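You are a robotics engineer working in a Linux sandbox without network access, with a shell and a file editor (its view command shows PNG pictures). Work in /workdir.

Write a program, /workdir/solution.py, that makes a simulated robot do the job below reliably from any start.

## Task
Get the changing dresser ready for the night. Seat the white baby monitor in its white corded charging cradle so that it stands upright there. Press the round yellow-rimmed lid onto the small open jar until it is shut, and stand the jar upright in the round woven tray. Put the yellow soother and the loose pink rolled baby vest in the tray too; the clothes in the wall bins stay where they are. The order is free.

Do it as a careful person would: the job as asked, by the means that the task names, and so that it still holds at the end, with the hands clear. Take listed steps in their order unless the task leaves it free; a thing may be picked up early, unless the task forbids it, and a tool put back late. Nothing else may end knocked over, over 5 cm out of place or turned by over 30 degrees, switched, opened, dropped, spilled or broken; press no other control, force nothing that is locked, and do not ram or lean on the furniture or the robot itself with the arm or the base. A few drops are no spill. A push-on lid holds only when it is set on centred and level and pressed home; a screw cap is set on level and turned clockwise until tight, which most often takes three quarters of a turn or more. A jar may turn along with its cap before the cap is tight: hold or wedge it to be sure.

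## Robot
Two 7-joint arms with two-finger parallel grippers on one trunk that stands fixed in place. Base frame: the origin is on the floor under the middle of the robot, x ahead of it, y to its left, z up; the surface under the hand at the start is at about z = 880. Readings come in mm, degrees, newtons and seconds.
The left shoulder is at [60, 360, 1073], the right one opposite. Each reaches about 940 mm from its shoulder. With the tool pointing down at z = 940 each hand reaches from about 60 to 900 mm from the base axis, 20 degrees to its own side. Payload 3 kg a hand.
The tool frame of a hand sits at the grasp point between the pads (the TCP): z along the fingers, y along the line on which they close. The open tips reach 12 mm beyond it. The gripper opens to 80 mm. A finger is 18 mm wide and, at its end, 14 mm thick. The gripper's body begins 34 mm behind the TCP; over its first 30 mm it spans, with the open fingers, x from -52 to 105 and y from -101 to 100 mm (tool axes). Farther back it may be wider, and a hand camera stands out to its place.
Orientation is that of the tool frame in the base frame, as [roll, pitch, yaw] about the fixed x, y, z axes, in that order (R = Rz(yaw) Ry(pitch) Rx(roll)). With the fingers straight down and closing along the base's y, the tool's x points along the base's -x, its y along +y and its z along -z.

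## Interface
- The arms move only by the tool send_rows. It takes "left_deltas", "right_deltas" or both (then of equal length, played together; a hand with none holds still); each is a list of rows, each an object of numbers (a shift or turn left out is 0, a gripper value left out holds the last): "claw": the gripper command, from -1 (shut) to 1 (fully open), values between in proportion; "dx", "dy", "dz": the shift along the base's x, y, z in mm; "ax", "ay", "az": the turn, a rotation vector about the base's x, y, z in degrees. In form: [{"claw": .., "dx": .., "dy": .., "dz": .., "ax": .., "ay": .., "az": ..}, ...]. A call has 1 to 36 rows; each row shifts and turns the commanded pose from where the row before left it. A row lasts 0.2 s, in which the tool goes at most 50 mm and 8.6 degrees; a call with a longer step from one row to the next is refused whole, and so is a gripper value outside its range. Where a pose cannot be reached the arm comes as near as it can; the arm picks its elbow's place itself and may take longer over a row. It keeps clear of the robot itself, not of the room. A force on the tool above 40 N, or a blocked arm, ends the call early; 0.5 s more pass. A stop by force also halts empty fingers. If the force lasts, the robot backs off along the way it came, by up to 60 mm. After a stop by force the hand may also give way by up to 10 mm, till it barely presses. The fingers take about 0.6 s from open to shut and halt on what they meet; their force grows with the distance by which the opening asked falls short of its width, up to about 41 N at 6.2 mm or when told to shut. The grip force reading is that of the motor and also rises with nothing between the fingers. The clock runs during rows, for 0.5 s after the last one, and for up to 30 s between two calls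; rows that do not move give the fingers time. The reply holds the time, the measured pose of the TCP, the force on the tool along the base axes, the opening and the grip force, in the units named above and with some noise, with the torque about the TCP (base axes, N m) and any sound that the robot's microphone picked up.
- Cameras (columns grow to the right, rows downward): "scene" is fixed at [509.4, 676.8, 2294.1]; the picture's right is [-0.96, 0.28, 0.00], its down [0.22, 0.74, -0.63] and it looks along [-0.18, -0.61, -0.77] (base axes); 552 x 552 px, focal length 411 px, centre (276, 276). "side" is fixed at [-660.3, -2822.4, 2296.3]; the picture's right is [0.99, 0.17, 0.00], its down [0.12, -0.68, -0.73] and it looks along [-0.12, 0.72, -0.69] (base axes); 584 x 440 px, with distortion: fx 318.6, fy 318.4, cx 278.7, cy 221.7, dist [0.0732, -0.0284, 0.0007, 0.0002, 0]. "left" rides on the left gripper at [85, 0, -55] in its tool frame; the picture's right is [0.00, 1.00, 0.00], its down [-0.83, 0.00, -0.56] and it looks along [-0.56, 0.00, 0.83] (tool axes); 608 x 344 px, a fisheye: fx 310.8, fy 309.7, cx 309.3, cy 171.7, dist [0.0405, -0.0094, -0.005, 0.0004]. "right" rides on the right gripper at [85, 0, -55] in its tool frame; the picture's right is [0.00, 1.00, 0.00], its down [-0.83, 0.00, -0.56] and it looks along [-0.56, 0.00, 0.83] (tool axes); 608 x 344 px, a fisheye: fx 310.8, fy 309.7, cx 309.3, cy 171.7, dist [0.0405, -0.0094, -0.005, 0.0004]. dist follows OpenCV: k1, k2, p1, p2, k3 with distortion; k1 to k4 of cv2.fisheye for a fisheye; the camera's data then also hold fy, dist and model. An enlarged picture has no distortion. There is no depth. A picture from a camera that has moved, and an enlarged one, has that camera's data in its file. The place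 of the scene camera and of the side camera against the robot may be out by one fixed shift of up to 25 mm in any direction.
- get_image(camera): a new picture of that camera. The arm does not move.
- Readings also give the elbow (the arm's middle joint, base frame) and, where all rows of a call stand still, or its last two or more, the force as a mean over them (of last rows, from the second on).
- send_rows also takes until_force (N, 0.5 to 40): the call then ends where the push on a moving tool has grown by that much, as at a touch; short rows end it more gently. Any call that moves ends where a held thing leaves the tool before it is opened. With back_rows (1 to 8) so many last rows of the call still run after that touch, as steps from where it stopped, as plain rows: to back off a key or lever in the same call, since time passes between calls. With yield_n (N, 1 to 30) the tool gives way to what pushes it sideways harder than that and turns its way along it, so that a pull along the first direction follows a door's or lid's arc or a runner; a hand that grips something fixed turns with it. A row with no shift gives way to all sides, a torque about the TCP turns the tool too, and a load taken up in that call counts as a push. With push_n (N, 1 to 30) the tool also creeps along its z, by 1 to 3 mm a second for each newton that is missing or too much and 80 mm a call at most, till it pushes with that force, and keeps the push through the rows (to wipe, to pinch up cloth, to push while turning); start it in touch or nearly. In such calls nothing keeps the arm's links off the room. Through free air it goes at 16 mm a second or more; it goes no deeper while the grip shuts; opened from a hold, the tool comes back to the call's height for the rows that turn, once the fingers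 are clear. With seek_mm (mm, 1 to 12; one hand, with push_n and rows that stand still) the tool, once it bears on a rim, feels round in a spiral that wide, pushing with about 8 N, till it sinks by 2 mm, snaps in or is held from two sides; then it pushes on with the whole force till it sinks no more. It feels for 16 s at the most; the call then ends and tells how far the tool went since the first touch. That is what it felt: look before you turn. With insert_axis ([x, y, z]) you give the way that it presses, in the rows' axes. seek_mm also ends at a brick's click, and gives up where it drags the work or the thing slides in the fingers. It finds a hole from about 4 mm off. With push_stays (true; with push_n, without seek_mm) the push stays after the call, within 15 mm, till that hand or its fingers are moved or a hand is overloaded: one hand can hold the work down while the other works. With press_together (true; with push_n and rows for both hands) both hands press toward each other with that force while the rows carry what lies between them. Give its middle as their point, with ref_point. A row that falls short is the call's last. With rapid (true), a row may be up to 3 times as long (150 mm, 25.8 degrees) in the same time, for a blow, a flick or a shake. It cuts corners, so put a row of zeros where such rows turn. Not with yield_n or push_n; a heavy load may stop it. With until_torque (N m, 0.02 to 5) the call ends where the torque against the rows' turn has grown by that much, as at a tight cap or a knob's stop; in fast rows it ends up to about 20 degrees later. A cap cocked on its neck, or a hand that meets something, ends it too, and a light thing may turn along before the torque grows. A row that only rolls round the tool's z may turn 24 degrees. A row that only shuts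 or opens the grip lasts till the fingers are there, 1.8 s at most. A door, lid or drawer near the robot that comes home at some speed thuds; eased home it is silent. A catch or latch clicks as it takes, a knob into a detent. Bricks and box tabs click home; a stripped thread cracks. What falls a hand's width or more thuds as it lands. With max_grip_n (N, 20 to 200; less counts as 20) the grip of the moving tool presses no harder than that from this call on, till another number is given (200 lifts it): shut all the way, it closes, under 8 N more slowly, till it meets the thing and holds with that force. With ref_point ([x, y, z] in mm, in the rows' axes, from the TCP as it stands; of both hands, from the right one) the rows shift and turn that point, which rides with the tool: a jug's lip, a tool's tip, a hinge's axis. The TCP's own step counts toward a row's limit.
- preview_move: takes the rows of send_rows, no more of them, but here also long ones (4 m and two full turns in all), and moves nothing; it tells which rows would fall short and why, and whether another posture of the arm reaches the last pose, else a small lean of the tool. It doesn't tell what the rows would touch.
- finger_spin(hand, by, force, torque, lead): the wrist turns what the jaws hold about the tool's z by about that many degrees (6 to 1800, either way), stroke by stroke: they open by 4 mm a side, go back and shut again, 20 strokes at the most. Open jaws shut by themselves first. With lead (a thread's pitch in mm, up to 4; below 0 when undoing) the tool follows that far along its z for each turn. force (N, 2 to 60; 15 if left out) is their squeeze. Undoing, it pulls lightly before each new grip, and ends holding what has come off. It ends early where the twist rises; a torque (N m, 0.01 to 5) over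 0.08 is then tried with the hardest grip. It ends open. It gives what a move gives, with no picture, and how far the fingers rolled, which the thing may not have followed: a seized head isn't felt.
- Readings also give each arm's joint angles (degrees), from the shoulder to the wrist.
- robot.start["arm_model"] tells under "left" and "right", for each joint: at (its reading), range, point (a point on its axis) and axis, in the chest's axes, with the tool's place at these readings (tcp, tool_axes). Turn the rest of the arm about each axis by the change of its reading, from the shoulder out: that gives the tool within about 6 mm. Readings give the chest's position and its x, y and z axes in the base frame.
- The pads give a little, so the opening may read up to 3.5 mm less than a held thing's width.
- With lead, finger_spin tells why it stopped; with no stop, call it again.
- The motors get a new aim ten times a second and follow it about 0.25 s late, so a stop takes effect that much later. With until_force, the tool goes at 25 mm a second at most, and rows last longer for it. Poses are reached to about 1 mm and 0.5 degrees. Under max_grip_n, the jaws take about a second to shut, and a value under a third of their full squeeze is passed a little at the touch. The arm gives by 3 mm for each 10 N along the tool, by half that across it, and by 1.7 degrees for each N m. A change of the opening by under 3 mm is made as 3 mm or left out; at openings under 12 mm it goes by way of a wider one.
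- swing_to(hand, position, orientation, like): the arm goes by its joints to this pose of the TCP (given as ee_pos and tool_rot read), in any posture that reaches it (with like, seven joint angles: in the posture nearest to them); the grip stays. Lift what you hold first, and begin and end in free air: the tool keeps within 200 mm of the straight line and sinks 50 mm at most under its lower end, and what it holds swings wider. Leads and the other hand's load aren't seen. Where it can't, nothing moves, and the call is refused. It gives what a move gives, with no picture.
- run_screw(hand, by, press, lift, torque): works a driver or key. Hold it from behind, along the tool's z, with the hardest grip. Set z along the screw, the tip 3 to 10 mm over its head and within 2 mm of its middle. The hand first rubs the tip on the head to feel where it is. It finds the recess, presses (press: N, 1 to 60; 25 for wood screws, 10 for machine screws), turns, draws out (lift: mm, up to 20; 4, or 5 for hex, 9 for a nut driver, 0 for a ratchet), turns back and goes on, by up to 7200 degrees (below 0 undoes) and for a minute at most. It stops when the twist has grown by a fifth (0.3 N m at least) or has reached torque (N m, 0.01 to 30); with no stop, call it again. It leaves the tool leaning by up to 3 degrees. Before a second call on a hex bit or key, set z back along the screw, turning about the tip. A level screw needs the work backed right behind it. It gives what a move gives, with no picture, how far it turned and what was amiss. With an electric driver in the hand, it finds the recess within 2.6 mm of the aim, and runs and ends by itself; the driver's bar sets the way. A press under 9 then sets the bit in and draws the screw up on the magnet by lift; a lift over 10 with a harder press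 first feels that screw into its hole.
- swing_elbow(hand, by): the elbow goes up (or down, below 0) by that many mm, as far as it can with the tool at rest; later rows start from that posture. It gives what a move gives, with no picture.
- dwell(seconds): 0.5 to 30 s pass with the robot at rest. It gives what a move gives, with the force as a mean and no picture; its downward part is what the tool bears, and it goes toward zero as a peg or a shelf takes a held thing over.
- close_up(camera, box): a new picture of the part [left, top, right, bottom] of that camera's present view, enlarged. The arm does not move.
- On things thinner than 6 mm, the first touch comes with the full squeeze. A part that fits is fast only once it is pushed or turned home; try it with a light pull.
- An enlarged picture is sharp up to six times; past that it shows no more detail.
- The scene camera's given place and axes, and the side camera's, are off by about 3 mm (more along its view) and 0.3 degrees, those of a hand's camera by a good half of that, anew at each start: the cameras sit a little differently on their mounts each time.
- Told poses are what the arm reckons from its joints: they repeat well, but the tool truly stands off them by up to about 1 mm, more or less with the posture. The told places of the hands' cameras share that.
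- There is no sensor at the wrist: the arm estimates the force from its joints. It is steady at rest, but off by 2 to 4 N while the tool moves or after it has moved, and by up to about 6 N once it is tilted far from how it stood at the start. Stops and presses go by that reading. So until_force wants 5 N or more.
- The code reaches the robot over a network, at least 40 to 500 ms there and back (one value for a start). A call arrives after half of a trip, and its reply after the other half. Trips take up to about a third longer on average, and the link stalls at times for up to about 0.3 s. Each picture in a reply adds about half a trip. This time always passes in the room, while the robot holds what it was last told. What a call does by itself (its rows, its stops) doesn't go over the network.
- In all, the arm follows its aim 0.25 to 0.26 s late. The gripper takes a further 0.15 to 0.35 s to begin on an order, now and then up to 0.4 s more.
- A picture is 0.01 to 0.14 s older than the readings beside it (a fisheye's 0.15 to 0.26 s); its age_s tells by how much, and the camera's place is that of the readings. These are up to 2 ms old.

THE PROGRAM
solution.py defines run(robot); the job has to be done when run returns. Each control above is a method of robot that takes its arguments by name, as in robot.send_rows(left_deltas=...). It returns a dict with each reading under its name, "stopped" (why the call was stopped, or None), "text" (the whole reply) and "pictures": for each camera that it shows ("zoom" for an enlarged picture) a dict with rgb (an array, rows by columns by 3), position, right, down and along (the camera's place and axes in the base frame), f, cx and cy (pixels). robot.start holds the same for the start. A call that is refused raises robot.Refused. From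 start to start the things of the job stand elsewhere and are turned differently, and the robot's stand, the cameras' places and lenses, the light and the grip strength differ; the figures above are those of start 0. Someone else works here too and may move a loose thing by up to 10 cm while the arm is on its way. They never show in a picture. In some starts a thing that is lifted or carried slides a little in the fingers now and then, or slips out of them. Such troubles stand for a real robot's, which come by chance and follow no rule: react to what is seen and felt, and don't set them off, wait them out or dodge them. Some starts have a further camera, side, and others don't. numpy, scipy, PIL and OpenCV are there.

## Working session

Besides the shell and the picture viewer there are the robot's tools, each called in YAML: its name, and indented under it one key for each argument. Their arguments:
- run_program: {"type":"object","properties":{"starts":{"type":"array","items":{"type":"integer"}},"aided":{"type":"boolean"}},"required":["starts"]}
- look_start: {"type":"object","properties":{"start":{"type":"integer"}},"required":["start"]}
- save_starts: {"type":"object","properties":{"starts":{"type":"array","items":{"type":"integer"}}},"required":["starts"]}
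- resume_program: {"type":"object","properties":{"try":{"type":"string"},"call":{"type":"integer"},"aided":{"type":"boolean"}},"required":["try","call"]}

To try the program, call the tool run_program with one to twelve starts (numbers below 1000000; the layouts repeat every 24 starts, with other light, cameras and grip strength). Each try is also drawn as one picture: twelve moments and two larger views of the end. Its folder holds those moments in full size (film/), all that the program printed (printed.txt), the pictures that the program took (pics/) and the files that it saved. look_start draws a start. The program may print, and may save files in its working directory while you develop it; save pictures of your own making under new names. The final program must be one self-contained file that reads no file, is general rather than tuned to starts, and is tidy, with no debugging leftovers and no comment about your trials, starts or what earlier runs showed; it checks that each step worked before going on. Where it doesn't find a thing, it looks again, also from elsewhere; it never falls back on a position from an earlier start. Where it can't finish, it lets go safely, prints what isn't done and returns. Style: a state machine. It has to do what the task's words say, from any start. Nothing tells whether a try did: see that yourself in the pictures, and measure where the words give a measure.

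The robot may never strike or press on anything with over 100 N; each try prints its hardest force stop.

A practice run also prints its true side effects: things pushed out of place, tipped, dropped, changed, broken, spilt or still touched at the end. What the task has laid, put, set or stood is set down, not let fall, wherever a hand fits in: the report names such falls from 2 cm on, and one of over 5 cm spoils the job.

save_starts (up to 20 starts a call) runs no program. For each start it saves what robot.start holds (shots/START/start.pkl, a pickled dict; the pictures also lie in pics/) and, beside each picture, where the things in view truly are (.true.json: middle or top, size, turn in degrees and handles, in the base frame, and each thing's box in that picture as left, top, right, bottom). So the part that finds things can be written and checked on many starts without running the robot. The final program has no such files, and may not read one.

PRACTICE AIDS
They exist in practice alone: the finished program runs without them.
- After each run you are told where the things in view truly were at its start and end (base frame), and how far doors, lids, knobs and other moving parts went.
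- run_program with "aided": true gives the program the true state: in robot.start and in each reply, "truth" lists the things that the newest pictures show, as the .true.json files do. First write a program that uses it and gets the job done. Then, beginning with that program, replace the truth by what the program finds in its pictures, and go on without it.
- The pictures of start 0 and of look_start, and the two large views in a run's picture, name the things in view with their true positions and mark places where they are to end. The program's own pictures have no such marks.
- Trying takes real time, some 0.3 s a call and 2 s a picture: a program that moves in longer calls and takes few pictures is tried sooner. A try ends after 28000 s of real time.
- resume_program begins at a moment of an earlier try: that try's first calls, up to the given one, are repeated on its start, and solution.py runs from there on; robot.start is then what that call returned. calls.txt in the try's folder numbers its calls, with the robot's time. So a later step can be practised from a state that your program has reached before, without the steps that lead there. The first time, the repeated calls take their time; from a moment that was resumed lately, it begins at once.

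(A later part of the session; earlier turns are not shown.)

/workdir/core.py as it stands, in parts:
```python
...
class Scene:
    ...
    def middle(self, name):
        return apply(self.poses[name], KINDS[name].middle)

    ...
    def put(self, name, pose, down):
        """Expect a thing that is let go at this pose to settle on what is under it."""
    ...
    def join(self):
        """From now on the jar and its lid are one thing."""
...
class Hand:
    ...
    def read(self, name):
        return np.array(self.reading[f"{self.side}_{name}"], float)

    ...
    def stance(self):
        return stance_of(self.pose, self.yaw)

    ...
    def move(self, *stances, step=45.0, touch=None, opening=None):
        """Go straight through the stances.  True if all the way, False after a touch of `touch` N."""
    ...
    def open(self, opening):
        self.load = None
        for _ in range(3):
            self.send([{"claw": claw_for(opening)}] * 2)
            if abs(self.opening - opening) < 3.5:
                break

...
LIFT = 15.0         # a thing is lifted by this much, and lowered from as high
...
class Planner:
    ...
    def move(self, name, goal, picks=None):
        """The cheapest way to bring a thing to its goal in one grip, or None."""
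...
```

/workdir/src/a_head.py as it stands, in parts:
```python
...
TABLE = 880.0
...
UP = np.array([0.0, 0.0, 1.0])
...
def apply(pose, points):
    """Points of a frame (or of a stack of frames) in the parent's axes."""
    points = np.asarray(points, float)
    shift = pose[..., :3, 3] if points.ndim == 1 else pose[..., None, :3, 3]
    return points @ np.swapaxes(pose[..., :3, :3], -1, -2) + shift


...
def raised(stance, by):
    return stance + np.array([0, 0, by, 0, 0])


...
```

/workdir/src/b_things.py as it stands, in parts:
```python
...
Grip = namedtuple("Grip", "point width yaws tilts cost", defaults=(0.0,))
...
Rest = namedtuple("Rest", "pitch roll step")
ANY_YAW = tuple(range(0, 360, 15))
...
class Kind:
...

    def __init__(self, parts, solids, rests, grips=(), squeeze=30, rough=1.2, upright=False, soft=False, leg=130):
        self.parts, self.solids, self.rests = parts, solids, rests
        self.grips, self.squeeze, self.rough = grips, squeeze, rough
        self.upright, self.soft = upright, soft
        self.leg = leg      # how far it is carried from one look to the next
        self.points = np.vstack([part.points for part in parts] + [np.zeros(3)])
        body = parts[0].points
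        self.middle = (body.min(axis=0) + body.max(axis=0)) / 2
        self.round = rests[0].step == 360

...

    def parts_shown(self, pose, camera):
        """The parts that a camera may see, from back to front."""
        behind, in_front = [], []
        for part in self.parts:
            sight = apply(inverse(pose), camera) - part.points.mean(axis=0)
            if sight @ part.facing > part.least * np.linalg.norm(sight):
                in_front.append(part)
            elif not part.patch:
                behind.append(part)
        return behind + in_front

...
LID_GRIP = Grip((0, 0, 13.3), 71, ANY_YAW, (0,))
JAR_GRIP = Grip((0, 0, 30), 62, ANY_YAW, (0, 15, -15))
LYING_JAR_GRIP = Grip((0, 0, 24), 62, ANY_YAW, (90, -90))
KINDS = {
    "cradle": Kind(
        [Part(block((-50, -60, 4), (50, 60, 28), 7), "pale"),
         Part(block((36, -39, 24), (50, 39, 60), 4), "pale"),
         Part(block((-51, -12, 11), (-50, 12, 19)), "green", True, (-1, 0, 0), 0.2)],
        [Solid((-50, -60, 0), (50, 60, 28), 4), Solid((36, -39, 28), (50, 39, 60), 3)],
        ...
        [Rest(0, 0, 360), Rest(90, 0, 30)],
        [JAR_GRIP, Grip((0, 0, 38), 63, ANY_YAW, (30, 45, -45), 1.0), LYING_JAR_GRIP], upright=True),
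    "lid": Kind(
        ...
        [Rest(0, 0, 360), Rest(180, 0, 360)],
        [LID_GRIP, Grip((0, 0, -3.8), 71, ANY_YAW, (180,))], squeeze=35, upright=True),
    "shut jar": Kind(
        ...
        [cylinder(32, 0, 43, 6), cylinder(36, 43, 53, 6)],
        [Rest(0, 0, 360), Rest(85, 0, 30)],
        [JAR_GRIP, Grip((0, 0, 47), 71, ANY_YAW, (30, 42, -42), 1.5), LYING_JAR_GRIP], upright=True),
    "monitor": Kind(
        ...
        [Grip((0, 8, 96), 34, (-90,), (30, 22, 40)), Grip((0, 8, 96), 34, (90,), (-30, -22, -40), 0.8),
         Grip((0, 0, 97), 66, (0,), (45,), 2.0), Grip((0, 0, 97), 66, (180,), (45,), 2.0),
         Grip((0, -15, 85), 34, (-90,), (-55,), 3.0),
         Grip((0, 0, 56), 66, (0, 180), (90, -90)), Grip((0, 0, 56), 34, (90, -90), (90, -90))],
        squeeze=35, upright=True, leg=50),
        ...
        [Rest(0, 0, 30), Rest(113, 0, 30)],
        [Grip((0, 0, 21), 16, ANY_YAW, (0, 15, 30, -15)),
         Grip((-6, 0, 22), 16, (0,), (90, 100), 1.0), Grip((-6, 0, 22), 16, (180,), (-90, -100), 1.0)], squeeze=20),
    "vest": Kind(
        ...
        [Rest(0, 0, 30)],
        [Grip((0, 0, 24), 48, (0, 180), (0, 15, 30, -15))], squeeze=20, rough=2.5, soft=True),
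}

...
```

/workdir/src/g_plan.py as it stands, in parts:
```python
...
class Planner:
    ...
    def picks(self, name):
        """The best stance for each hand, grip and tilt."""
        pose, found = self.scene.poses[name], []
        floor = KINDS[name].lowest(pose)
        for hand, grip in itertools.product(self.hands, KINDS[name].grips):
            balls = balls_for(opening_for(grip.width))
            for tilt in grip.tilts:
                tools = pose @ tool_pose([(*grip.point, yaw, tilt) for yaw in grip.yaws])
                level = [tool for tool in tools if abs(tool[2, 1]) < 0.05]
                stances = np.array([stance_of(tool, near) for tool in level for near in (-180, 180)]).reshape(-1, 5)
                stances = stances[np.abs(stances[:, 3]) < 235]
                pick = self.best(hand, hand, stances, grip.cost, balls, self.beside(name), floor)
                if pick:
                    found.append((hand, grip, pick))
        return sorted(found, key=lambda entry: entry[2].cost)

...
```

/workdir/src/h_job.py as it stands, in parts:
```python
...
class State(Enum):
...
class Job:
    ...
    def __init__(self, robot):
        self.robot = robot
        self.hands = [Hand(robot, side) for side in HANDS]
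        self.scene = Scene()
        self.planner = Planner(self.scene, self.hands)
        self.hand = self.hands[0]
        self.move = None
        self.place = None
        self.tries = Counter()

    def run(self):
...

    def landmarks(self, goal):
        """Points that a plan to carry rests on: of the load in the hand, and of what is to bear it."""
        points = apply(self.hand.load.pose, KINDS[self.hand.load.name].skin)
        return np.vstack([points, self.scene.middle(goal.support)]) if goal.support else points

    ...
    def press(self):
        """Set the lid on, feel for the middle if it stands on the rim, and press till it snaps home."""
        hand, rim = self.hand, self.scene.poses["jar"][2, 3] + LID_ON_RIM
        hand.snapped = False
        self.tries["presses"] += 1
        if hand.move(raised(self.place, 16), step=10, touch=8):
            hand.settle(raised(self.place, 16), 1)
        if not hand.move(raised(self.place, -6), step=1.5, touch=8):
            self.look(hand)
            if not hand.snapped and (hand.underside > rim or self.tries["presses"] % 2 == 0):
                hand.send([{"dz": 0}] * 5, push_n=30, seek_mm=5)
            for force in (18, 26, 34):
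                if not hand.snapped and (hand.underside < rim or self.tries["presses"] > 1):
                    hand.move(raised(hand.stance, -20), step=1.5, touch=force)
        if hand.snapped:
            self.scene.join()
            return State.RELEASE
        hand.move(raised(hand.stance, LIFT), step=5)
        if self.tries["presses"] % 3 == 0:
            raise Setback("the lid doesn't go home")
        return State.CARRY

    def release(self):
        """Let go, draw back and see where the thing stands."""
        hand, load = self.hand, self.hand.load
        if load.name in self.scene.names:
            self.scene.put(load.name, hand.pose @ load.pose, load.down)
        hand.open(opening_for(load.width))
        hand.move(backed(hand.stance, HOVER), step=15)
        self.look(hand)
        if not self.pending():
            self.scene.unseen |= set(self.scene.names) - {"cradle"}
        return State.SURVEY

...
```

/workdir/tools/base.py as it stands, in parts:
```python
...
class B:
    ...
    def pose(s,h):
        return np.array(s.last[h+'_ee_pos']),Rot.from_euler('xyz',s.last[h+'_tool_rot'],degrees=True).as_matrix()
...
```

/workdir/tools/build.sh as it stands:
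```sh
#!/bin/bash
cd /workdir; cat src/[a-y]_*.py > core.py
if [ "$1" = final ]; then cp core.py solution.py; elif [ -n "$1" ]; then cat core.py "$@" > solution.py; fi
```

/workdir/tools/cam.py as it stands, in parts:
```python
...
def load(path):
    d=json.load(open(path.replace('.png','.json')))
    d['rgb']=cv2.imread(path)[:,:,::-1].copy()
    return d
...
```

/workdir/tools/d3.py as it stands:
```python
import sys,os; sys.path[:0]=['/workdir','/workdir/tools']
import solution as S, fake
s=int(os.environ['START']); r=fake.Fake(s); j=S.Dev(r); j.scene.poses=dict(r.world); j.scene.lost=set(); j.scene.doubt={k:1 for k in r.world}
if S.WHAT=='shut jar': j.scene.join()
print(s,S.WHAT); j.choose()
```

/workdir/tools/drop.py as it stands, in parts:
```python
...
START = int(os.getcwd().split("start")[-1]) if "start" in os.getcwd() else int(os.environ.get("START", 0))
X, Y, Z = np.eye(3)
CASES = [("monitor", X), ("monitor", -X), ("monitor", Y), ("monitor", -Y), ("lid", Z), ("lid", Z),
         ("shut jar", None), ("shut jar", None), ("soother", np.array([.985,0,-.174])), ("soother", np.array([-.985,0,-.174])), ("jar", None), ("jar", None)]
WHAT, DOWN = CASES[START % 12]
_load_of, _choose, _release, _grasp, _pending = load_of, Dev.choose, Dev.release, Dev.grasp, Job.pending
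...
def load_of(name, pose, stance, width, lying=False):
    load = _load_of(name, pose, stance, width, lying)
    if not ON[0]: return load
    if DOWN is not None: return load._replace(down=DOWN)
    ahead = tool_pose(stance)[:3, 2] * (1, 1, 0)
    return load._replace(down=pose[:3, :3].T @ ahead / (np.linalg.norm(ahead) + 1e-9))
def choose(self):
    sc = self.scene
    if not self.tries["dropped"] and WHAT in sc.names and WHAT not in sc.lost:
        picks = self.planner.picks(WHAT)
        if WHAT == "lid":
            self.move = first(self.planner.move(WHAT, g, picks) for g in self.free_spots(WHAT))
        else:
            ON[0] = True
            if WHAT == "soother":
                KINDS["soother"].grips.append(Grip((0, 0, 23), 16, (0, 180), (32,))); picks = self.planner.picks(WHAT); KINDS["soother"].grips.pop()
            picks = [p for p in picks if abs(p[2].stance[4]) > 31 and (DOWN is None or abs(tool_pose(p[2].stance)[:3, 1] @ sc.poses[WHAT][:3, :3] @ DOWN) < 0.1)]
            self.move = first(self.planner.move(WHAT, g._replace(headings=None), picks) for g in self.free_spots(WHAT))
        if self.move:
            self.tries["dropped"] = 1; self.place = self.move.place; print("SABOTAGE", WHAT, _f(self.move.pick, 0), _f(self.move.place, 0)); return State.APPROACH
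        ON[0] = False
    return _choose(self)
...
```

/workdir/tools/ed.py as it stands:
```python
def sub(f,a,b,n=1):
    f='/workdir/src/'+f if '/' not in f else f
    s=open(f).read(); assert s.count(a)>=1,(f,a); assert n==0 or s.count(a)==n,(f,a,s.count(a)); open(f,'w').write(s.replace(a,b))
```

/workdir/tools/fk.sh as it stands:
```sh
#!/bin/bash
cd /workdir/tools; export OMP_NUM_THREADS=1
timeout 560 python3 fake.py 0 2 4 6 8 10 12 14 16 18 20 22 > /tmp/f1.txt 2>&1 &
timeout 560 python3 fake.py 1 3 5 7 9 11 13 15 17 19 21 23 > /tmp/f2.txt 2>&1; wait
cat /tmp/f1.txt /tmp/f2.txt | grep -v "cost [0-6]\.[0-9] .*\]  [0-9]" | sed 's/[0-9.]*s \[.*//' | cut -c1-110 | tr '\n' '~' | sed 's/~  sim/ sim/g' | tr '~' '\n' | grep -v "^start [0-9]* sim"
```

```bash
cd /workdir; cat > /tmp/e4.py <<'E'
import sys; sys.path.insert(0,'/workdir/tools')
from ed import sub
sub('b_things.py','Rest(85, 0, 30)','Rest(84, 0, 30)')
sub('h_job.py','''        points = apply(self.hand.load.pose, KINDS[self.hand.load.name].skin)
        return np.vstack([points, self.scene.middle(goal.support)]) if goal.support else points''','''        points = apply(self.hand.load.pose, KINDS[self.hand.load.name].skin)
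        return np.vstack([points, self.scene.middle(goal.support or "tray")]) if goal.spots[0][2] > TABLE else points''')
sub('h_job.py','''        if hand.snapped:
            self.scene.join()
            return State.RELEASE
        hand.move(raised(hand.stance, LIFT), step=5)''','''        if hand.snapped:
            return State.RELEASE
        hand.move(raised(hand.stance, LIFT), step=5)''')
sub('h_job.py','''        if load.name in self.scene.names:
            self.scene.put(''','''        if self.lid_went_home():
            self.scene.join()
        else:
            self.scene.put(''')
sub('h_job.py','''        hand = self.hand
        self.tries["put backs"] += 1
''','''        hand = self.hand
        if self.lid_went_home():
            return State.RELEASE
        self.tries["put backs"] += 1
''')
sub('h_job.py','''    def landmarks(self, goal):''','''    def lid_went_home(self):
        return self.hand.load is not None and self.hand.load.name == "lid" and self.hand.snapped

    def landmarks(self, goal):''')
s=open('/workdir/tools/drop.py').read()
s=s.replace('''CASES = [("monitor", X), ("monitor", -X),''','''CASES = [("monitor", None), ("monitor", None),''').replace('np.array([.985,0,-.174])','None').replace('np.array([-.985,0,-.174])','None')
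s=s.replace("WHAT, DOWN = CASES[START % 12]","WHAT, DOWN = CASES[START % 12] if START < 100 else (None, None)")
s=s.replace("return load._replace(down=pose[:3, :3].T @ ahead / (np.linalg.norm(ahead) + 1e-9))","a = np.radians(80 if name == 'soother' else 90)\n    return load._replace(down=pose[:3, :3].T @ (np.sin(a) * ahead / (np.linalg.norm(ahead) + 1e-9) - np.cos(a) * UP))")
s=s.replace("if abs(p[2].stance[4]) > 31 and","if abs(p[2].stance[4]) > (41 if WHAT == 'monitor' and DOWN is None else 31) and")
open('/workdir/tools/drop.py','w').write(s)
E
python3 /tmp/e4.py; tools/build.sh tools/dev.py tools/drop.py; mkdir -p /tmp/w; cd /tmp/w; for s in 74 80 81 84 92 93 101; do START=$s OMP_NUM_THREADS=1 timeout 100 python3 /workdir/tools/d3.py 2>&1 | tail -2; done
```

```text
74 monitor
SABOTAGE monitor [443 173 965 -137 -55] [456 -77 928 -17 35]
80 soother
SABOTAGE soother [363 -165 903 -117 32] [485 -16 901 -77 -48]
81 soother
SABOTAGE soother [534 73 903 51 32] [481 -6 901 -89 -48]
84 monitor
SABOTAGE monitor [570 13 965 -75 -55] [490 21 928 5 35]
92 soother
SABOTAGE soother [499 46 903 -72 32] [451 54 901 -152 -48]
93 soother
SABOTAGE soother [269 -40 903 182 32] [415 19 901 102 -48]
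101 None
```

```bash
cd /workdir; tools/fk.sh | head -40
```

```text
start 0
  monitor  left   cost 2.5 w34 [677  53 976  65  22] -> [485  81 976 -93  22] STAGE 
  monitor  left   cost 10.2 w66 [484  73 977  -3  45] -> [ 842  197 1005   -3   45]   sim 202s calls 100 pics 72 cpu 15
start 8
  jar      left   cost 1.8 w62 [310 336 910 -10 -15] -> [475  59 910 -10 -15] STAGE  sim 199s calls 96 pics 67 cpu 25
start 10
     SWING sim 203s calls 95 pics 70 cpu 15
start 16
     SWING
  jar      left   cost 1.8 w62 [703  75 910 -25  15] -> [409   7 910  -5  15] STAGE  sim 219s calls 101 pics 71 cpu 28
start 20
  jar      left   cost 1.7 w62 [313 310 910  -9 -15] -> [467 119 910  -9 -15] STAGE  sim 188s calls 90 pics 61 cpu 20
start 1
  monitor  right  cost 6.1 w34 [625 -49 965  97 -55] -> [435 -47 965 -90 -55] STAGE 
   noroute right [ 314. -206. 1220.   -0.   -8.] [ 618.    8. 1005.   97.  -55.] [100.  26.]
APPROACH: there is no clear way
  monitor  left   cost 6.1 w34 [625 -49 965  97 -55] -> [485   8 965 -90 -55] STAGE  sim 225s calls 108 pics 79 cpu 29
start 11
  vest     right  cost 7.4 w48 [333 -72 904  -5  30] -> [ 693 -256  910   55   30]  
  jar      right  cost 3.1 w62 [644  39 910 211 -15] -> [363 -99 910  71 -15] STAGE 
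  monitor  right  cost 2.7 w34 [513  19 976  61  22] -> [555 -31 976 -43  22] STAGE  sim 237s calls 112 pics 80 cpu 21
start 15
  vest     right  cost 7.3 w48 [ 328 -318  904  -83   15] -> [ 597 -364  910  -43   15]   sim 171s calls 82 pics 58 cpu 13
start 17
  jar      left   cost 1.8 w62 [862 315 910 -62  15] -> [513  31 910 -62  15] STAGE 
  monitor  right  cost 4.3 w34 [695  14 976 -42 -22] -> [503 -70 976  85 -22] STAGE 
  monitor  left   cost 9.3 w66 [502 -78 977  -5  45] -> [ 880  197 1005   -5   45]   sim 255s calls 119 pics 85 cpu 27
```

```bash
cd /workdir; grep -n -A3 '"jar": Kind\|"shut jar": Kind' runs/010_start8/solution.py | head -0; sed -n '/^JAR_GRIP/,/^}/p' runs/010_start8/solution.py | grep -n "Grip\|GRIP"; cat > /tmp/e5.py <<'E'
import sys; sys.path.insert(0,'/workdir/tools')
from ed import sub
sub('b_things.py','''    def __init__(self, parts, solids, rests, grips=(), squeeze=30, rough=1.2, upright=False, soft=False, leg=130):
        self.parts, self.solids, self.rests = parts, solids, rests
        self.grips, self.squeeze, self.rough = grips, squeeze, rough
        self.upright, self.soft = upright, soft
        self.leg = leg      # how far it is carried from one look to the next''','''    def __init__(self, parts, solids, rests, grips=(), fallen_grips=(), squeeze=30, rough=1.2,
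                 upright=False, soft=False, leg=130):
        self.parts, self.solids, self.rests = parts, solids, rests
        self.grips, self.fallen_grips, self.squeeze = grips, fallen_grips, squeeze
        self.rough = rough      # how far its outline may be off the model's
        self.upright, self.soft = upright, soft
        self.leg = leg          # how far it is carried from one look to the next''')
sub('b_things.py','''    def parts_shown(''','''    def grips_at(self, pose):
        return self.grips if pose[2, 2] > 0.9 else [*self.grips, *self.fallen_grips]

    def parts_shown(''')
sub('b_things.py','''[JAR_GRIP, Grip((0, 0, 38), 63, ANY_YAW, (30, 45, -45), 1.0), LYING_JAR_GRIP]''','''[JAR_GRIP], [Grip((0, 0, 38), 63, ANY_YAW, (45, -45)), LYING_JAR_GRIP]''')
sub('b_things.py','''[JAR_GRIP, Grip((0, 0, 47), 71, ANY_YAW, (30, 42, -42), 1.5), LYING_JAR_GRIP]''','''[JAR_GRIP], [Grip((0, 0, 47), 71, ANY_YAW, (30, 42, -42)), LYING_JAR_GRIP]''')
sub('b_things.py','''[LID_GRIP, Grip((0, 0, -3.8), 71, ANY_YAW, (180,))]''','''[LID_GRIP], [Grip((0, 0, -3.8), 71, ANY_YAW, (180,))]''')
sub('b_things.py','''(180,), (45,), 2.0),
         Grip((0, -15, 85), 34, (-90,), (-55,), 3.0),
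''','''(180,), (45,), 2.0)],
        [Grip((0, -15, 85), 34, (-90,), (-55,)),
''')
sub('b_things.py','''(0, 15, 30, -15)),
         Grip((-6, 0, 22), 16, (0,), (90, 100), 1.0), Grip((-6, 0, 22), 16, (180,), (-90, -100), 1.0)], squeeze=20),''','''(0, 15, 30, -15))],
        [Grip((-6, 0, 22), 16, (0,), (90, 100)), Grip((-6, 0, 22), 16, (180,), (-90, -100))], squeeze=20),''')
sub('g_plan.py','itertools.product(self.hands, KINDS[name].grips)','itertools.product(self.hands, KINDS[name].grips_at(pose))')
s=open('/workdir/tools/drop.py').read()
s=s.replace('''        picks = self.planner.picks(WHAT)
        if WHAT == "lid":''','''        _g = KINDS[WHAT].grips; KINDS[WHAT].grips = _g + KINDS[WHAT].fallen_grips; picks = self.planner.picks(WHAT); KINDS[WHAT].grips = _g
        if WHAT == "lid":''')
open('/workdir/tools/drop.py','w').write(s)
E
python3 /tmp/e5.py; tools/build.sh tools/dev.py tools/drop.py; cd /tmp/w; for s in 74 78 79 81 84; do START=$s OMP_NUM_THREADS=1 timeout 100 python3 /workdir/tools/d3.py 2>&1 | tail -2; done
```

```text
1:JAR_GRIP = Grip((0, 0, 30), 62, ANY_YAW, (0, 15, -15))
17:        [JAR_GRIP, Grip((0, 0, 38), 63, ANY_YAW, (30,), 1.0)], upright=True),
22:        [Grip((0, 0, 13.3), 71, ANY_YAW, (0,))], squeeze=35, upright=True),
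27:        [JAR_GRIP, Grip((0, 0, 47), 71, ANY_YAW, (30,), 1.5)], upright=True),
33:        [Grip((0, 8, 96), 34, (-90,), (30, 22, 40)), Grip((0, 8, 96), 34, (90,), (-30, -22, -40), 0.8),
34:         Grip((0, 0, 97), 66, (0,), (45,), 2.0), Grip((0, 0, 97), 66, (180,), (45,), 2.0)],
42:        [Grip((0, 0, 21), 16, ANY_YAW, (0, 15, 30, -15)),
43:         Grip((-6, 0, 22), 16, (0,), (90, 100), 1.0), Grip((-6, 0, 22), 16, (180,), (-90, -100), 1.0)], squeeze=20),
48:        [Grip((0, 0, 24), 48, (0, 180), (0, 15, 30, -15))], squeeze=20, rough=2.5, soft=True),
74 monitor
SABOTAGE monitor [443 173 965 -137 -55] [456 -77 928 -17 35]
78 shut jar
SABOTAGE shut jar [381 182 927 93 42] [433 60 915 93 -48]
79 shut jar
SABOTAGE shut jar [302 233 927 112 42] [413 65 915 92 -48]
81 soother
SABOTAGE soother [534 73 903 51 32] [481 -6 901 -89 -48]
84 monitor
SABOTAGE monitor [570 13 965 -75 -55] [490 21 928 5 35]
```

```bash
cd /workdir; cat > /tmp/e6.py <<'E'
import sys; sys.path.insert(0,'/workdir/tools')
from ed import sub
sub('b_things.py','''[JAR_GRIP], [Grip((0, 0, 38), 63, ANY_YAW, (45, -45)), LYING_JAR_GRIP]''','''[JAR_GRIP, Grip((0, 0, 38), 63, ANY_YAW, (30,), 1.0)],
        [Grip((0, 0, 38), 63, ANY_YAW, (45, -45)), LYING_JAR_GRIP]''')
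sub('b_things.py','''[JAR_GRIP], [Grip((0, 0, 47), 71, ANY_YAW, (30, 42, -42)), LYING_JAR_GRIP]''','''[JAR_GRIP, Grip((0, 0, 47), 71, ANY_YAW, (30,), 1.5)],
        [Grip((0, 0, 47), 71, ANY_YAW, (42, -42)), LYING_JAR_GRIP]''')
s=open('/workdir/tools/drop.py').read()
s=s.replace("picks = [p for p in picks if abs","picks = [p for p in picks if (p[1].width == 66 or WHAT != 'monitor' or DOWN is not None) and abs")
open('/workdir/tools/drop.py','w').write(s)
E
python3 /tmp/e6.py; tools/build.sh tools/dev.py tools/drop.py; cd /tmp/w; for s in 84 85; do START=$s OMP_NUM_THREADS=1 timeout 100 python3 /workdir/tools/d3.py 2>&1 | tail -2; done
```

```text
84 monitor
SABOTAGE monitor [566 27 977 15 45] [522 -17 897 -85 -45]
85 monitor
SABOTAGE monitor [487 46 977 44 45] [508 70 897 104 -45]
```

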